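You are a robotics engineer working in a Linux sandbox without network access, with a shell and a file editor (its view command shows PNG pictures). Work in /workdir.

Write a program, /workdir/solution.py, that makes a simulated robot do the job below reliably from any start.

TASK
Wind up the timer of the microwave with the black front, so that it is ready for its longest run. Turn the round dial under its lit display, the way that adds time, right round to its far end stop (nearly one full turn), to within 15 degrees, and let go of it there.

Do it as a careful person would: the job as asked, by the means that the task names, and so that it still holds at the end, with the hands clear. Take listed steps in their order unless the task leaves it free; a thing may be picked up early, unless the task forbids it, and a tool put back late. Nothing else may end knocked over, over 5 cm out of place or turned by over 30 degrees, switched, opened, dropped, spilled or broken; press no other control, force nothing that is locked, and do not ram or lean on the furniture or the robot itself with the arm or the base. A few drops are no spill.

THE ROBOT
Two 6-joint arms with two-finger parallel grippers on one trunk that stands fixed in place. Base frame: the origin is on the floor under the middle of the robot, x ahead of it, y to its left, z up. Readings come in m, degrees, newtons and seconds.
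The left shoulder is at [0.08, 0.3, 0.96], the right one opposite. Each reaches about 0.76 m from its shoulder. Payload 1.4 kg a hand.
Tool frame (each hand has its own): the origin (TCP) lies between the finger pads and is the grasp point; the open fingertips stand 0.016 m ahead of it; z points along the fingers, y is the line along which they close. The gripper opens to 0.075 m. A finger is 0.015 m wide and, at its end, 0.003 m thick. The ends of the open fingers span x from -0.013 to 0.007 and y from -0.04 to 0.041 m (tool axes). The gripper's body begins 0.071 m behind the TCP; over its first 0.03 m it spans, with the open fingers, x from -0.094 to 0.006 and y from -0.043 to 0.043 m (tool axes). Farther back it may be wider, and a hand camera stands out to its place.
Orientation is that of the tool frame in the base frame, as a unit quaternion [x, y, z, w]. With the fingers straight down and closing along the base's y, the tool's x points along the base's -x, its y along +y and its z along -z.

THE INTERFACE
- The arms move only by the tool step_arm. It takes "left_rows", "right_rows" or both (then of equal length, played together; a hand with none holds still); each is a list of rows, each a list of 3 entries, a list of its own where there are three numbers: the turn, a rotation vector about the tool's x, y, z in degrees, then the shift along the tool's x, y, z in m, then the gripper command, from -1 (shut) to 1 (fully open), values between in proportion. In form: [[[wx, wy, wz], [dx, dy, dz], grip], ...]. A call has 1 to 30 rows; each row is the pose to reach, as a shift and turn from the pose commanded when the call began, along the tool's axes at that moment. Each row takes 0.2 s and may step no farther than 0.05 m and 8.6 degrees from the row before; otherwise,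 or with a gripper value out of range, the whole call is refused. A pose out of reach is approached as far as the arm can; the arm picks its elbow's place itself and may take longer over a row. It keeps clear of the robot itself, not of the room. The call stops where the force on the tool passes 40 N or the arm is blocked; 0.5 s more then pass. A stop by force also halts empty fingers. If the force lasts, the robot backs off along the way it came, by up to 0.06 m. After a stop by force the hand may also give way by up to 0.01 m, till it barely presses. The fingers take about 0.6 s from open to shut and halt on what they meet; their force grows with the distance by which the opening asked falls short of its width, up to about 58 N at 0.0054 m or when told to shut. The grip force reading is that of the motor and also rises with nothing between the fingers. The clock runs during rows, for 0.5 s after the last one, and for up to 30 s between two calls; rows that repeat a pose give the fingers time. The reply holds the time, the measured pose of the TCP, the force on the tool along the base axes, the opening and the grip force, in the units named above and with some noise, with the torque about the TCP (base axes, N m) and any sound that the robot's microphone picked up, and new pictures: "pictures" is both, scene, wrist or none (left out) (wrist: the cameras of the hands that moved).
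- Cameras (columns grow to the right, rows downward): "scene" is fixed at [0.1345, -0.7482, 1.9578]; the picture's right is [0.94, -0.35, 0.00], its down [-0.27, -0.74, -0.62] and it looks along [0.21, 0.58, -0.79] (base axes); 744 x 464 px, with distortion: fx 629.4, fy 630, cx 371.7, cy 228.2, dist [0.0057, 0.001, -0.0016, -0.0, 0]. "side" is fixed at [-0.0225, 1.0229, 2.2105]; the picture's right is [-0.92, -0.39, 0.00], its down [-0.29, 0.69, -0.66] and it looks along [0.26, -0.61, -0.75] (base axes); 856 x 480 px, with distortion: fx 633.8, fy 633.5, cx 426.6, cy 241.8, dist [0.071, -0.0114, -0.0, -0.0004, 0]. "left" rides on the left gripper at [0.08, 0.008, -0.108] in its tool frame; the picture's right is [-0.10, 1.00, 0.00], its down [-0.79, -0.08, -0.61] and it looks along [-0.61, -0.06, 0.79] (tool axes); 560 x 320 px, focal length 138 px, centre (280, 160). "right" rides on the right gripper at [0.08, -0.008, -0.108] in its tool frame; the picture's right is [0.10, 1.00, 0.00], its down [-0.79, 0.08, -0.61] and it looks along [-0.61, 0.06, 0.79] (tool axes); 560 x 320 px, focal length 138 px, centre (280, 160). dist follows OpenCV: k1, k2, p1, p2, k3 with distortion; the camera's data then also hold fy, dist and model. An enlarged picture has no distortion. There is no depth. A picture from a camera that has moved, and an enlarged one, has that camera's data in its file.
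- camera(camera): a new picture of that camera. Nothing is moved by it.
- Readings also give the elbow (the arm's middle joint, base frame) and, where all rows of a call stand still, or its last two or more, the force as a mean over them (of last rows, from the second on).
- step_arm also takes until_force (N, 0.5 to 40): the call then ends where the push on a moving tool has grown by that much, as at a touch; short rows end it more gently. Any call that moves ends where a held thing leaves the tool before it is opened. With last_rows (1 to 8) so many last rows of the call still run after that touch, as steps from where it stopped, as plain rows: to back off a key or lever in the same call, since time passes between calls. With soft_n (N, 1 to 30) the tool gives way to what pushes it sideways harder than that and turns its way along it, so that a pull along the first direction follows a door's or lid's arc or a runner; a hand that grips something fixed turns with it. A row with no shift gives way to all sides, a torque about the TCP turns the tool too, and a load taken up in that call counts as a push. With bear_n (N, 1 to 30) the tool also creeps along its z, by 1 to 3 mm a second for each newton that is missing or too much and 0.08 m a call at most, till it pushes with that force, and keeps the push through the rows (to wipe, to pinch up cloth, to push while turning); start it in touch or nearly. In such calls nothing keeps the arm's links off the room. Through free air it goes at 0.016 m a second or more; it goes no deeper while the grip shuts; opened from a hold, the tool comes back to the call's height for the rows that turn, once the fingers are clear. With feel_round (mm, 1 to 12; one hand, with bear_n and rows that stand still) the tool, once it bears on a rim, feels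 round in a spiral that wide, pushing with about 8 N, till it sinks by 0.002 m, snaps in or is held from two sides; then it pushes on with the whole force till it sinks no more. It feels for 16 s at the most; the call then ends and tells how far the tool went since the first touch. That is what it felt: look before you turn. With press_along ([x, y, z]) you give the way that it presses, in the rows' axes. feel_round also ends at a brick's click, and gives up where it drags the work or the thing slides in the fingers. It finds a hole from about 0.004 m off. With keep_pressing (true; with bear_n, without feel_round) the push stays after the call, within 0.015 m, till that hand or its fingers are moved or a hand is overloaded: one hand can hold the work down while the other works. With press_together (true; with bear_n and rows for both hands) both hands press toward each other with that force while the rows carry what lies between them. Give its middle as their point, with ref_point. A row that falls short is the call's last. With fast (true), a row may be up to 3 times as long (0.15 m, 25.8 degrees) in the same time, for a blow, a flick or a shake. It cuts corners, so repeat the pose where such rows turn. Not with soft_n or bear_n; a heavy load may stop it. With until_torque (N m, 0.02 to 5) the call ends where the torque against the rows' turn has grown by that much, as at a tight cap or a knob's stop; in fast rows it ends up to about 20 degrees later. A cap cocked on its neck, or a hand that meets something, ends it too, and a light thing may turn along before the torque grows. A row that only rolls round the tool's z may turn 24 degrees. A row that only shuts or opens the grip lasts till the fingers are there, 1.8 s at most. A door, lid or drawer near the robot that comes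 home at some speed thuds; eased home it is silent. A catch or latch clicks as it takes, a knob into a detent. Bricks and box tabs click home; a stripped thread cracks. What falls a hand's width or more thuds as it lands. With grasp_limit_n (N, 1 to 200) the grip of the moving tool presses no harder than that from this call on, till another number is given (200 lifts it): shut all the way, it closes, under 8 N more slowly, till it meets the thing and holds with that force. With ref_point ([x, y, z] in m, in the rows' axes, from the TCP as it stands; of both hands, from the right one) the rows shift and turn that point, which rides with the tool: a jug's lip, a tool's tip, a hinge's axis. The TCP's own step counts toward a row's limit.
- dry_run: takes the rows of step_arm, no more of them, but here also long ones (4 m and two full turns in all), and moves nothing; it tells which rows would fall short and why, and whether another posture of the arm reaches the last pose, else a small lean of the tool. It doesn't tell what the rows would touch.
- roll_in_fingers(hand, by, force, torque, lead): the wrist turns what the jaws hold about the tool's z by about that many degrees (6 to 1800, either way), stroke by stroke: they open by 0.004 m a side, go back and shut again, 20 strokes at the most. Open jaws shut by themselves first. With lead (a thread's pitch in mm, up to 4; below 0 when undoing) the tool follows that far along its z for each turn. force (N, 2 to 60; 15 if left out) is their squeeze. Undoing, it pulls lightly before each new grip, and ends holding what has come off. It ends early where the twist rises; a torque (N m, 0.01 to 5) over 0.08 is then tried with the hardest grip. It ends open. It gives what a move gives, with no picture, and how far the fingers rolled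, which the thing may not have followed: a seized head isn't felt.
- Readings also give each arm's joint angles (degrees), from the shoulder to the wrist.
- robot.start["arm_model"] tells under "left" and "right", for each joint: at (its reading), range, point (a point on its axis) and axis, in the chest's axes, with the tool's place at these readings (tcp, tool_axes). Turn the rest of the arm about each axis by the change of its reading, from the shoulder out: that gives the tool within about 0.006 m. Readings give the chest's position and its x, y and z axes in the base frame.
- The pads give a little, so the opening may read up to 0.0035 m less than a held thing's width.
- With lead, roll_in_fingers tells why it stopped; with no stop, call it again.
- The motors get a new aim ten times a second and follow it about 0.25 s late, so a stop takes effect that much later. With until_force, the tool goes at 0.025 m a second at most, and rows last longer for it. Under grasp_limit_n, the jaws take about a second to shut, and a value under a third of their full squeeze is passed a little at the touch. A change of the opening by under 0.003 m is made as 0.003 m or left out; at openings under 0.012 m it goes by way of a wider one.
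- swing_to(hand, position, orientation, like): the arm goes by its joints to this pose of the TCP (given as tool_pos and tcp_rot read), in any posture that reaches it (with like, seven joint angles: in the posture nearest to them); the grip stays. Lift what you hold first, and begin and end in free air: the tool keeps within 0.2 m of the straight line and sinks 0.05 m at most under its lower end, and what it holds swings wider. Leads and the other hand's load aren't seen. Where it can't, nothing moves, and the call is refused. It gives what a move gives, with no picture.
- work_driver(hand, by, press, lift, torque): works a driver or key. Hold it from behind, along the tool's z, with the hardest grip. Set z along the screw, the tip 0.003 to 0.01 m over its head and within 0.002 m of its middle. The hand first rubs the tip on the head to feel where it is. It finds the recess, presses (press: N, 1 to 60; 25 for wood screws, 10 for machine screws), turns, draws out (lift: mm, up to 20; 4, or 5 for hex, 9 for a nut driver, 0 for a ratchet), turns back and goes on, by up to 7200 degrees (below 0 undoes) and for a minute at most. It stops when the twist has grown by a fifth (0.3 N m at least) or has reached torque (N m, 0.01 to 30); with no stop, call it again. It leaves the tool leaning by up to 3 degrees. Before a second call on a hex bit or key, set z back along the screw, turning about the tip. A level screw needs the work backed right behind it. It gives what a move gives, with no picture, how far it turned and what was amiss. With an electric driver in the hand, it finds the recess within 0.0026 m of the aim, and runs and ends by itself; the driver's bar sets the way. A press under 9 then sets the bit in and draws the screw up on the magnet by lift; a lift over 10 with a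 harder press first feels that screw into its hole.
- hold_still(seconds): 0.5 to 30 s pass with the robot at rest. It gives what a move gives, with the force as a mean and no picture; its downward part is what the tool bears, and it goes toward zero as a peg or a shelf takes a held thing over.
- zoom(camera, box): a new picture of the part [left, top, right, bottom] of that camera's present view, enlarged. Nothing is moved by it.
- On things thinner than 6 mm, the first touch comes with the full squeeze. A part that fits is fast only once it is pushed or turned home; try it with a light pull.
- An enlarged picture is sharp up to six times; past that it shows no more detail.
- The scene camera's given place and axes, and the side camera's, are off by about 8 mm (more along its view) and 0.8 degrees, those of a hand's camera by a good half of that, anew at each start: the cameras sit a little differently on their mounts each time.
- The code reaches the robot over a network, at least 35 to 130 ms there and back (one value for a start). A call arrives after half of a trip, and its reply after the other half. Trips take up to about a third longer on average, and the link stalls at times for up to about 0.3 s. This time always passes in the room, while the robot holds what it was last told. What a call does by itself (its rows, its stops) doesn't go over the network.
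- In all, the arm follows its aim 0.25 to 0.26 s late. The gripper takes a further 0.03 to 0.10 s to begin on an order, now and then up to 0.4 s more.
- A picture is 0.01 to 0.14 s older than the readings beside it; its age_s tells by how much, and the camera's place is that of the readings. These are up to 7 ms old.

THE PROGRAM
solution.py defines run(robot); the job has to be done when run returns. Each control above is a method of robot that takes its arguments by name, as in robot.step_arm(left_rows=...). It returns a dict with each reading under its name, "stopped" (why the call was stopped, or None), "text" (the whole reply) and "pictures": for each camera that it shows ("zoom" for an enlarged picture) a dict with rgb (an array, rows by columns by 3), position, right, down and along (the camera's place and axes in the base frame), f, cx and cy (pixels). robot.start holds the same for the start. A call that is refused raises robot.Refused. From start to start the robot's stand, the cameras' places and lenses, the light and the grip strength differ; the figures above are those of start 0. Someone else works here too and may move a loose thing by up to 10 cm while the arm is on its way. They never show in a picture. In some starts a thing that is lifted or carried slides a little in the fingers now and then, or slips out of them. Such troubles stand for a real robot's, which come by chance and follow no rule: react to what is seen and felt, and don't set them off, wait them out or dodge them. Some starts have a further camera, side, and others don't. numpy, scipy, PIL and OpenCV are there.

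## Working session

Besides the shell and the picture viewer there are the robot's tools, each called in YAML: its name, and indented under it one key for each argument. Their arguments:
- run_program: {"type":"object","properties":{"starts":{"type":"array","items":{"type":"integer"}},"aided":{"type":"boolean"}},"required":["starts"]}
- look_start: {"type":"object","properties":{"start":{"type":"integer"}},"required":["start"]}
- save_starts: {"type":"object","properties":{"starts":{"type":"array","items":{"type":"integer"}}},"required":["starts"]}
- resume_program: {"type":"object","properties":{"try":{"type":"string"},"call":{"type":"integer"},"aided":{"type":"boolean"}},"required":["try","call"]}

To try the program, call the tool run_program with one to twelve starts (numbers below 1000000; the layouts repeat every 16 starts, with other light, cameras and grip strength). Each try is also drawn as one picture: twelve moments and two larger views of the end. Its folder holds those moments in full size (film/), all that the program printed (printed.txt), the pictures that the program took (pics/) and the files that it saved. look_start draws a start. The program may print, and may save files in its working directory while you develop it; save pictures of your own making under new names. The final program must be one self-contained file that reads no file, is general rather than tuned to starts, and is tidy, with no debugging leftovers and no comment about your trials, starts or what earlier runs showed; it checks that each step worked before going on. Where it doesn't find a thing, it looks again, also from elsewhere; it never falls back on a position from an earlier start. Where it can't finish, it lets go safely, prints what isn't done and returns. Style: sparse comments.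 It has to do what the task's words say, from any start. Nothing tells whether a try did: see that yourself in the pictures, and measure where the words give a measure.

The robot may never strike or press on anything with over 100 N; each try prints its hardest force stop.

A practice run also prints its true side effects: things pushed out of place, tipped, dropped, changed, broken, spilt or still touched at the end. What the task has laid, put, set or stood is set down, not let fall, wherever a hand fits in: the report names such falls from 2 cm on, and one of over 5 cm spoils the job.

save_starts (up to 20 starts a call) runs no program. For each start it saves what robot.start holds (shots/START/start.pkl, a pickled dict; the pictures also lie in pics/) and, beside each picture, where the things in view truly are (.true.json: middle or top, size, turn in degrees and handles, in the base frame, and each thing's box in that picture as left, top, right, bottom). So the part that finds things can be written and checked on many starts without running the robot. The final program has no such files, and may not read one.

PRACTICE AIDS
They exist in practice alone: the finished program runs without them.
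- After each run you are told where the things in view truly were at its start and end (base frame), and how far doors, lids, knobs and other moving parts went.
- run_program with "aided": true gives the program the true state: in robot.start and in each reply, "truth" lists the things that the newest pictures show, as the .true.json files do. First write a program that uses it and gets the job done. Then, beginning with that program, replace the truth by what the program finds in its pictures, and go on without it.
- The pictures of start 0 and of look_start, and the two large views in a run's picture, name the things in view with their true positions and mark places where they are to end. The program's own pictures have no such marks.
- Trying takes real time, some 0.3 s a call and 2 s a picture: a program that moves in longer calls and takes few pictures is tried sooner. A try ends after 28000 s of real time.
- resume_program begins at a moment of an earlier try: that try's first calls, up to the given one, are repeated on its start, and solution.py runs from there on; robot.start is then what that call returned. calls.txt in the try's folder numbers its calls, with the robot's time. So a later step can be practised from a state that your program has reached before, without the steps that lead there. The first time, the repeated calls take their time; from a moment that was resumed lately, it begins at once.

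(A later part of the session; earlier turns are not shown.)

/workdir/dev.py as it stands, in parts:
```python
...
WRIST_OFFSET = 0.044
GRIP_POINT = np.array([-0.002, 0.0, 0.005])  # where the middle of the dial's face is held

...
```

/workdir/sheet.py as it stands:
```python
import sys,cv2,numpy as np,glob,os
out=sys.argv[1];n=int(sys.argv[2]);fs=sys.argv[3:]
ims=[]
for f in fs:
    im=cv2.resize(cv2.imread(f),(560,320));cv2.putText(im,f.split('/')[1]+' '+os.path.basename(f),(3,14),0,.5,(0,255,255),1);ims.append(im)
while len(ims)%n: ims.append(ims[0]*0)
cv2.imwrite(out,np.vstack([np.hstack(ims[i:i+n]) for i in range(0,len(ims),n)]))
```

```bash
cd /workdir && for d in runs/006*; do echo == $d; grep -B2 -A3 "in grip" $d/dev.txt | grep -v '^--' | cut -c1-200; done; grep -B3 -A3 "RETRY see" runs/006_start9/dev.txt | cut -c1-180
```

```text
== runs/006_start0
     t 34.7 p [ 615.6  -11.3 1051.5] lag [-2.5  0.3  3.9] j6 5.3 F [-3.9 -3.  -0.7] M [ 0.08 -0.09  0.02] w 0.0415 22.5 
     t 44.2 p [ 615.4  -12.9 1050.4] lag [ 0.7 -0.3  8.8] j6 96.5 F [8.2 3.8 0.1] M [-0.15 -0.2  -0.05] w 0.0415 22.5  heard: click, click, click
   in grip:
   rim 0.81 [ 616.4  -12.7 1051.2] 
   way in tool [ 2.3  0.8 -4. ]
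     t 45.3 p [ 614.2  -12.8 1049.2] lag [-0.5 -0.2  7.6] j6 96.5 F [0.9 0.3 1.5] M [-0.07  0.1   0.01] w 0.075 0.1 
     t 59.2 p [ 615.1  -11.4 1049.8] lag [-2.7  0.4  3.6] j6 5.4 F [-3.1 -1.5  0.4] M [-0.07  0.02 -0.25] w 0.0415 23.9 
     t 67.2 p [ 614.6  -11.  1050.3] lag [ 0.3  1.9 10.1] j6 96.6 F [4.9 1.7 3.4] M [-0.1  -0.08 -0.02] w 0.0415 22.9  heard: click, click, click
   in grip:
   rim 0.83 [ 616.4  -12.2 1050.9] 
   way in tool [ 0.9  0.7 -3.2]
     t 68.3 p [ 614.7  -11.4 1050.8] lag [ 0.4  1.5 10.6] j6 96.5 F [1.6 2.  3.2] M [-0.07  0.07  0.07] w 0.075 0.1 
     t 81.8 p [ 615.2  -11.4 1049.4] lag [-2.   0.5  3. ] j6 5.3 F [-3.7 -2.1  0.2] M [-0.08  0.1  -0.27] w 0.0415 22.4 
     t 89.8 p [ 614.8  -10.3 1050.3] lag [1.  2.6 9.9] j6 96.4 F [2.2 1.1 2.1] M [-0.13 -0.1  -0.04] w 0.0415 22.1  heard: click, click, click
   in grip:
   rim 0.84 [ 615.9  -12.  1050.7] 
   way in tool [ 0.3  0.6 -3.9]
     t 90.9 p [ 613.9  -11.3 1047.1] lag [0.1 1.6 6.7] j6 96.9 F [1.2 0.4 1.5] M [-0.1   0.04  0.08] w 0.075 0.1 
     t 104.1 p [ 616.4  -11.4 1050.1] lag [-2.  -0.2  3.4] j6 5.1 F [-5.  -2.6 -0.2] M [ 0.08 -0.12  0.12] w 0.0415 24.3 
     t 111.4 p [ 616.1  -11.2 1050.3] lag [1.2 1.1 9.6] j6 66.8 F [-1.7  0.3 -1.7] M [ 0.16 -0.03 -0.1 ] w 0.0415 22.3 stopped in row 22 (right hand): the torque grew by the amoun heard: click, click
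   in grip:
   rim 0.8 [ 617.4  -13.2 1051.9] 
   way in tool [-0.4  0.7 -3.7]
     t 112.5 p [ 616.2  -11.3 1050.3] lag [ 0.1 -0.1  0. ] j6 66.9 F [0.1 0.7 0.2] M [ 0.01 -0.01 -0.01] w 0.075 0.0 
== runs/006_start3
     t 36.7 p [ 645.7   40.7 1071.6] lag [-3.   0.2  5.3] j6 -6.4 F [-4.8  2.3 -0.2] M [-0.05 -0.09 -0.03] w 0.0414 23.3 
     t 44.3 p [ 640.6   37.2 1069.4] lag [1.2 1.6 8.9] j6 -97.9 F [ 3.8 -1.6  2.7] M [-0.08  0.14  0.06] w 0.0414 23.5  heard: click, click, click
   in grip:
   rim 0.83 [ 642.9   36.3 1069.8] 
   way in tool [ 1.1  0.4 -2.7]
     t 45.4 p [ 640.6   37.1 1070.9] lag [ 1.2  1.5 10.4] j6 -98.6 F [ 1.8 -0.1  2. ] M [0.01 0.07 0.01] w 0.0749 0.1 
     t 61.8 p [ 645.5   40.6 1070.2] lag [-2.2 -0.2  3.8] j6 -6.6 F [-5.1  2.5  0.2] M [-0.04 -0.07  0.  ] w 0.0414 23.5 
     t 68.2 p [ 640.5   38.7 1069.5] lag [2.1 2.8 8.9] j6 -97.9 F [0.  1.2 2.4] M [-0.1   0.21 -0.1 ] w 0.0414 23.7  heard: click, click, click
   in grip:
   rim 0.82 [ 642.9   36.5 1069.7] 
   way in tool [-0.2  0.3 -2.6]
     t 69.8 p [ 640.1   40.  1069.5] lag [1.7 4.1 8.9] j6 -97.9 F [1.3 0.9 2.9] M [ 0.01  0.11 -0.04] w 0.0749 0.1 
     t 86.1 p [ 645.    40.6 1072.7] lag [-2.4 -0.   5.1] j6 -6.6 F [-4.1  1.1  0.5] M [-0.02 -0.09  0.06] w 0.041 24.3 
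     t 92.9 p [ 639.5   36.5 1069.3] lag [1.5 0.9 7.5] j6 -98.2 F [-0.4  1.8  2.3] M [-0.05  0.23 -0.03] w 0.041 23.9  heard: click, click, click
   in grip:
   rim 0.87 [ 642.7   36.5 1069.7] 
   way in tool [ 2.   0.3 -1.8]
     t 94.1 p [ 639.    37.5 1068.7] lag [1.  1.9 6.9] j6 -98.4 F [ 1.4 -0.3  2.2] M [ 0.01  0.06 -0.04] w 0.0749 0.1 
     t 109.9 p [ 645.2   40.5 1071.8] lag [-2.8  0.4  5.6] j6 -6.7 F [-1.4 -0.4  0.3] M [0.05 0.01 0.09] w 0.041 21.8 
     t 116.5 p [ 641.1   37.  1070.5] lag [ 2.4  1.9 10.1] j6 -72.0 F [-1.1 -0.2 -0.4] M [-0.11  0.01 -0.09] w 0.0407 21.1 stopped in row 23 (left hand): the torque grew by the amount heard: click, cl
   in grip:
   rim 0.83 [ 644.9   37.2 1071. ] 
   way in tool [ 2.1  0.3 -1.1]
     t 117.7 p [ 641.    37.  1070.3] lag [-0.1  0.  -0.2] j6 -72.0 F [-1.   0.3 -0.6] M [-0.08 -0.05  0.  ] w 0.0749 0.1 
== runs/006_start6
     t 34.5 p [ 686.4   -6.5 1083.2] lag [-1.8 -0.2  4.9] j6 1.3 F [-6.3 -2.4  0.4] M [-0.05  0.02  0.  ] w 0.0414 22.6 
     t 44.5 p [ 682.9   -7.  1080.6] lag [0.6 1.  7.5] j6 93.2 F [7.5 3.3 2.3] M [-0.07  0.02  0.  ] w 0.0413 22.6  heard: click, click, click
   in grip:
   rim 0.87 [ 685.    -6.  1082.4] 
   way in tool [ 3.3  1.4 -2.8]
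     t 45.7 p [ 683.1   -7.3 1080.7] lag [0.8 0.7 7.6] j6 93.3 F [1.7 0.7 0.9] M [-0.04  0.01  0.03] w 0.075 0.1 
     t 59.4 p [ 686.9   -6.3 1082.3] lag [-1.9  0.1  4.9] j6 1.3 F [-6.  -3.   0.6] M [-0.07  0.07 -0.18] w 0.0414 21.9 
     t 67.0 p [ 683.    -6.7 1080.7] lag [0.1 1.4 8.5] j6 93.1 F [5.5 2.2 1.9] M [-0.12 -0.15 -0.05] w 0.0413 22.1  heard: click, click, click
   in grip:
   rim 0.9 [ 685.3   -6.7 1082.5] 
   way in tool [ 2.2  1.6 -2.5]
     t 68.2 p [ 682.5   -7.5 1079.5] lag [-0.4  0.6  7.3] j6 93.6 F [1.5 1.  1.9] M [-0.15  0.03  0.04] w 0.075 0.0 
     t 82.0 p [ 686.2   -6.4 1083.8] lag [-1.4  0.1  5.9] j6 1.3 F [-1.4 -0.6  1.8] M [-0.1   0.05 -0.2 ] w 0.0413 22.2 
     t 89.6 p [ 682.1   -7.5 1081.2] lag [0.4 0.6 8.5] j6 93.1 F [9.6 3.9 2. ] M [-0.13  0.31  0.01] w 0.0412 21.8  heard: click, click, click
   in grip:
   rim 0.89 [ 685.    -6.3 1082.6] 
   way in tool [ 3.4  1.  -2. ]
     t 90.8 p [ 682.2   -8.1 1081.9] lag [0.5 0.  9.2] j6 93.2 F [1.3 0.9 1.4] M [-0.09  0.07  0.05] w 0.075 0.1 
     t 104.8 p [ 687.3   -6.5 1083.1] lag [-2.5 -0.3  4.9] j6 1.2 F [-4.6 -2.6  0.1] M [ 0.02 -0.06  0.01] w 0.0414 23.0 
     t 112.0 p [ 686.6   -8.4 1082.1] lag [ 2.8 -0.5  9.1] j6 62.9 F [-1.1 -0.3 -1. ] M [ 0.14  0.1  -0.21] w 0.0413 21.8 stopped in row 21 (right hand): the torque grew by the amoun heard: click, cli
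   in grip:
   rim 0.83 [ 688.1   -8.6 1083.9] 
   way in tool [ 1.2  1.5 -3.3]
     t 113.2 p [ 686.4   -8.1 1083.2] lag [-0.2  0.3  1.1] j6 62.6 F [ 0.4 -0.5 -0.8] M [ 0.03  0.01 -0.02] w 0.075 0.0 
== runs/006_start9
     t 38.5 p [ 717.2  -59.  1043.8] lag [-2.1  1.6  7.3] j6 6.5 F [-1.2 -0.7  1.7] M [-0.03  0.09 -0.04] w 0.0408 25.2 
     t 46.5 p [ 720.   -57.7 1036. ] lag [ 1.5  0.4 10.7] j6 97.9 F [6.5 1.8 0.8] M [-0.11 -0.11 -0.04] w 0.0406 24.6  heard: click, click, click
   in grip:
   rim 0.48 [ 713.7  -48.  1035.2] 
   rim 0.51 [ 717.   -50.6 1038.7] 
RETRY see
     t 64.2 p [ 716.3  -58.7 1041.3] lag [-1.9  1.7  3.7] j6 6.6 F [-4.  -1.5 -0.2] M [ 0.04 -0.08 -0.18] w 0.0408 25.6 
     t 73.9 p [ 718.4  -55.4 1037.1] lag [ 1.   2.5 10.7] j6 97.7 F [8.2 3.4 0.3] M [-0.05 -0.11 -0.04] w 0.0404 24.6  heard: click, click, click
   in grip:
   rim 0.38 [ 729.3  -50.8 1037.1] 
   rim 0.54 [ 714.2  -47.9 1038.9] 
RETRY see
     t 91.8 p [ 716.6  -58.9 1041.4] lag [-2.1  1.8  3.6] j6 6.6 F [-6.6 -3.  -0.3] M [ 0.12 -0.14  0.3 ] w 0.0408 22.8 
     t 101.3 p [ 718.6  -55.7 1036.8] lag [ 0.8  2.5 10.2] j6 97.6 F [5.7 3.1 2.8] M [-0.18  0.17 -0.08] w 0.0404 21.4  heard: click, click, click
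   in grip:
   rim 0.56 [ 712.5  -45.6 1037.1] 
RETRY see
     t 102.5 p [ 717.7  -56.7 1033.9] lag [-0.1  1.5  7.3] j6 97.8 F [1.6 0.4 1.5] M [-0.09  0.07  0.04] w 0.075 0.2 
     t 119.3 p [ 715.7  -59.  1042.6] lag [-2.2  1.3  5.8] j6 6.7 F [-5.8 -2.8  0.2] M [ 0.09 -0.14 -0.09] w 0.0406 26.2 
     t 125.8 p [ 718.1  -59.2 1038.3] lag [ 1.  -1.5 12.7] j6 68.3 F [-0.8  0.1 -0.1] M [-0.09  0.11 -0.13] w 0.0404 24.2 stopped in row 22 (right hand): the torque grew by the amoun heard: click, cli
   in grip:
   rim 0.8 [ 722.6  -58.1 1037.8] 
   way in tool [ 3.3  0.1 -0.6]
     t 127.3 p [ 717.8  -58.3 1038.3] lag [-0.3  0.9  0. ] j6 68.5 F [-1.8 -0.2  0.1] M [-0.03 -0.04  0.06] w 0.075 0.1 
   in grip:
   rim 0.48 [ 713.7  -48.  1035.2] 
   rim 0.51 [ 717.   -50.6 1038.7] 
RETRY see
     t 47.7 p [ 719.2  -58.  1032.4] lag [0.7 0.1 7.1] j6 97.8 F [3.7 1.3 0.9] M [-0.07  0.13  0.01] w 0.0746 0.1 
     t 49.3 p [ 669.   -57.4 1019. ] lag [ 2.2 -0.4 -8.6] j6 98.0 F [ 6.4  2.4 -1.3] M [-0.05  0.07  0.1 ] w 0.0746 0.1 
     t 50.1 p [ 668.7  -57.3 1031.5] lag [  0.8  -0.7 -12.6] j6 98.0 F [-0.6 -0.9 -3.1] M [ 0.02 -0.08  0.02] w 0.0746 0.1 
--
   in grip:
   rim 0.38 [ 729.3  -50.8 1037.1] 
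   rim 0.54 [ 714.2  -47.9 1038.9] 
RETRY see
     t 75.2 p [ 718.2  -56.3 1035. ] lag [0.8 1.6 8.6] j6 97.6 F [ 4.  -0.1  2.3] M [-0.07  0.08  0.11] w 0.075 0.0 
     t 76.7 p [ 668.8  -57.3 1019.3] lag [ 2.8 -0.4 -9.4] j6 97.8 F [ 5.8  2.2 -1.3] M [-0.06  0.07  0.06] w 0.075 0.0 
     t 77.5 p [ 667.9  -57.6 1030.3] lag [  0.8  -1.1 -13.6] j6 97.8 F [ 1.3  0.1 -2.8] M [ 0.03 -0.07  0.03] w 0.075 0.1 
--
     t 101.3 p [ 718.6  -55.7 1036.8] lag [ 0.8  2.5 10.2] j6 97.6 F [5.7 3.1 2.8] M [-0.18  0.17 -0.08] w 0.0404 21.4  heard: click, click, click
   in grip:
   rim 0.56 [ 712.5  -45.6 1037.1] 
RETRY see
     t 102.5 p [ 717.7  -56.7 1033.9] lag [-0.1  1.5  7.3] j6 97.8 F [1.6 0.4 1.5] M [-0.09  0.07  0.04] w 0.075 0.2 
     t 104.1 p [ 669.7  -57.7 1019.8] lag [ 2.5 -0.5 -9.1] j6 97.9 F [ 5.   2.1 -1.7] M [-0.04  0.06  0.09] w 0.075 0.1 
     t 104.9 p [ 668.5  -58.2 1031.8] lag [  1.1  -1.4 -12.4] j6 97.9 F [-0.5 -1.2 -4.4] M [ 0.04 -0.13  0.07] w 0.075 0.0 
```

```bash
cd /workdir && ls runs/006_start9 runs/006_start9/pics runs/006_start9/film
```

```text
runs/006_start9:
calls.txt
dev.txt
film
film.png
pics
printed.txt
solution.py

runs/006_start9/film:
00_0s.png
01_5s.png
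02_16s.png
03_29s.png
04_47s.png
05_58s.png
06_64s.png
07_81s.png
08_92s.png
09_108s.png
10_126s.png
11_133s.png

runs/006_start9/pics:
000_left.json
000_left.png
000_right.json
000_right.png
000_scene.json
000_scene.png
000_side.json
000_side.png
001_scene.json
001_scene.png
002_zoom.json
002_zoom.png
007_zoom.json
007_zoom.png
008_right.json
008_right.png
009_zoom.json
009_zoom.png
011_right.json
011_right.png
012_zoom.json
012_zoom.png
013_zoom.json
013_zoom.png
016_zoom.json
016_zoom.png
018_zoom.json
018_zoom.png
023_zoom.json
023_zoom.png
027_zoom.json
027_zoom.png
030_zoom.json
030_zoom.png
032_zoom.json
032_zoom.png
037_zoom.json
037_zoom.png
042_zoom.json
042_zoom.png
049_zoom.json
049_zoom.png
053_zoom.json
053_zoom.png
058_zoom.json
058_zoom.png
064_zoom.json
064_zoom.png
071_zoom.json
071_zoom.png
075_zoom.json
075_zoom.png
080_zoom.json
080_zoom.png
086_zoom.json
086_zoom.png
093_zoom.json
093_zoom.png
097_zoom.json
097_zoom.png
102_zoom.json
102_zoom.png
108_zoom.json
108_zoom.png
114_zoom.json
114_zoom.png
118_zoom.json
118_zoom.png
```

```bash
cd /workdir && P=runs/006_start9/pics; python3 sheet.py s.png 3 $P/042_zoom.png $P/049_zoom.png $P/053_zoom.png $P/071_zoom.png $P/093_zoom.png $P/114_zoom.png
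```

```text
(no output)
```

View /workdir/s.png

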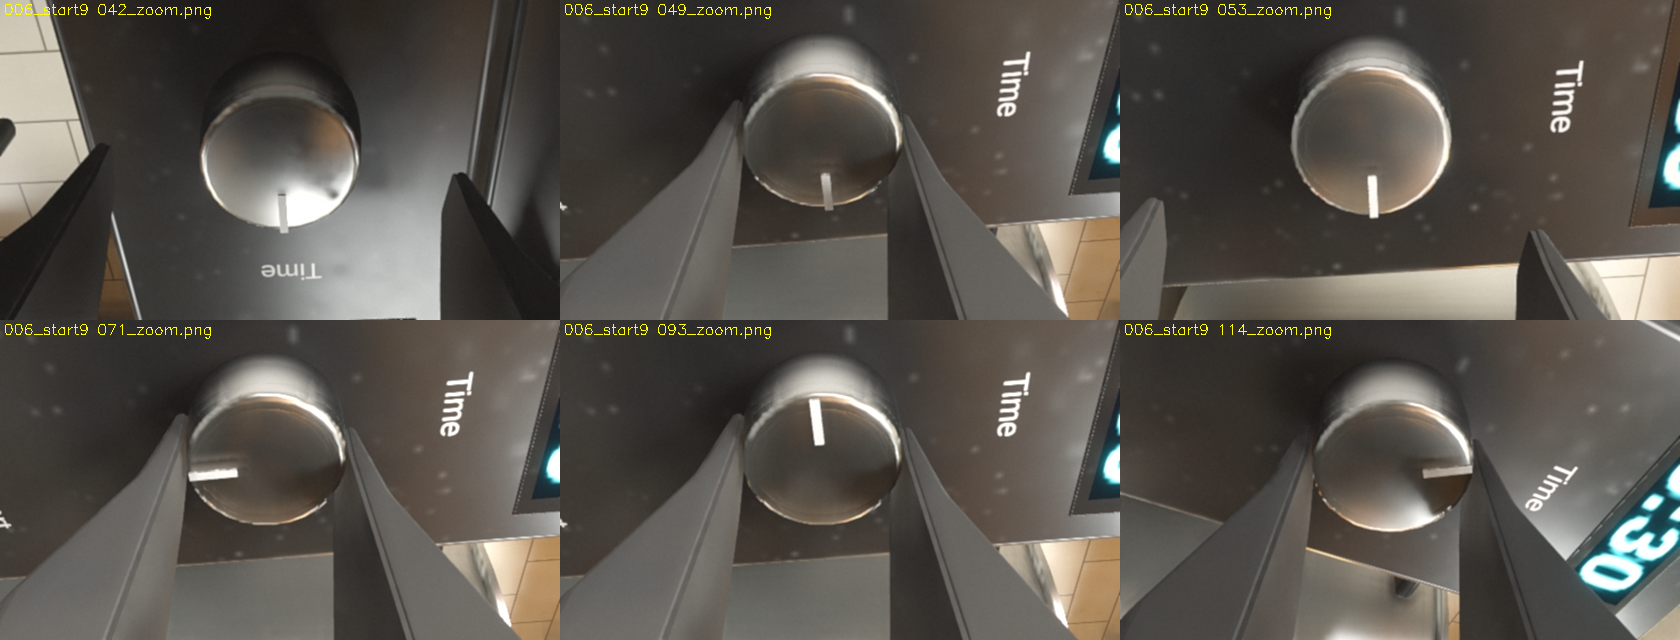

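View /workdir/runs/006_start9/film.png

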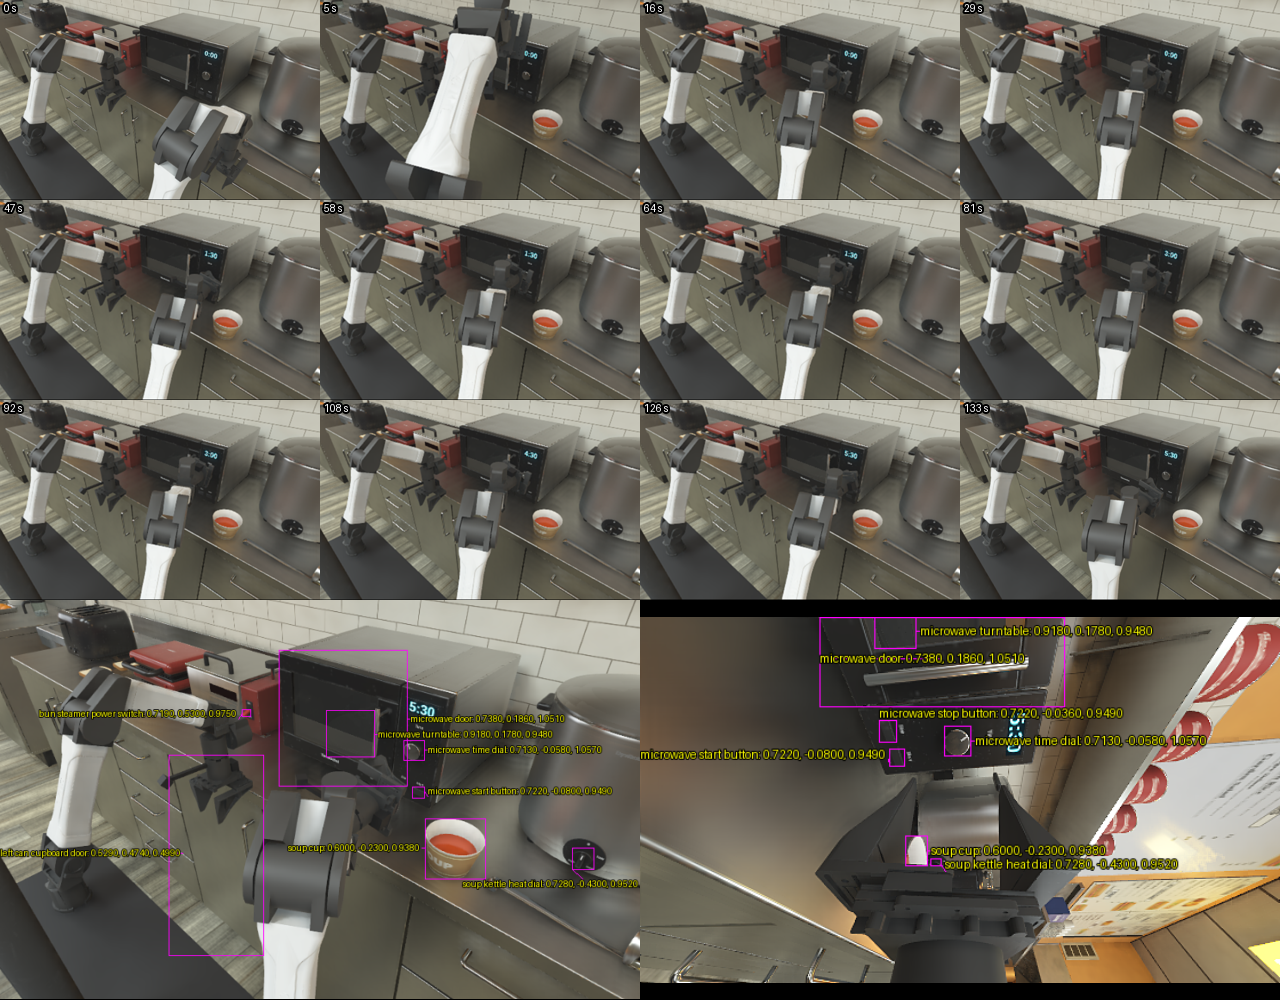

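```bash
cd /workdir && sed -i 's/GRIP_POINT = np.array(\[-0.002, 0.0, 0.005\])/GRIP_POINT = np.array([-0.002, 0.0, 0.007])/' dev.py && grep -n GRIP_POINT dev.py | head -1 && cp dev.py solution.py
```

```text
30:GRIP_POINT = np.array([-0.002, 0.0, 0.007])  # where the middle of the dial's face is held
```

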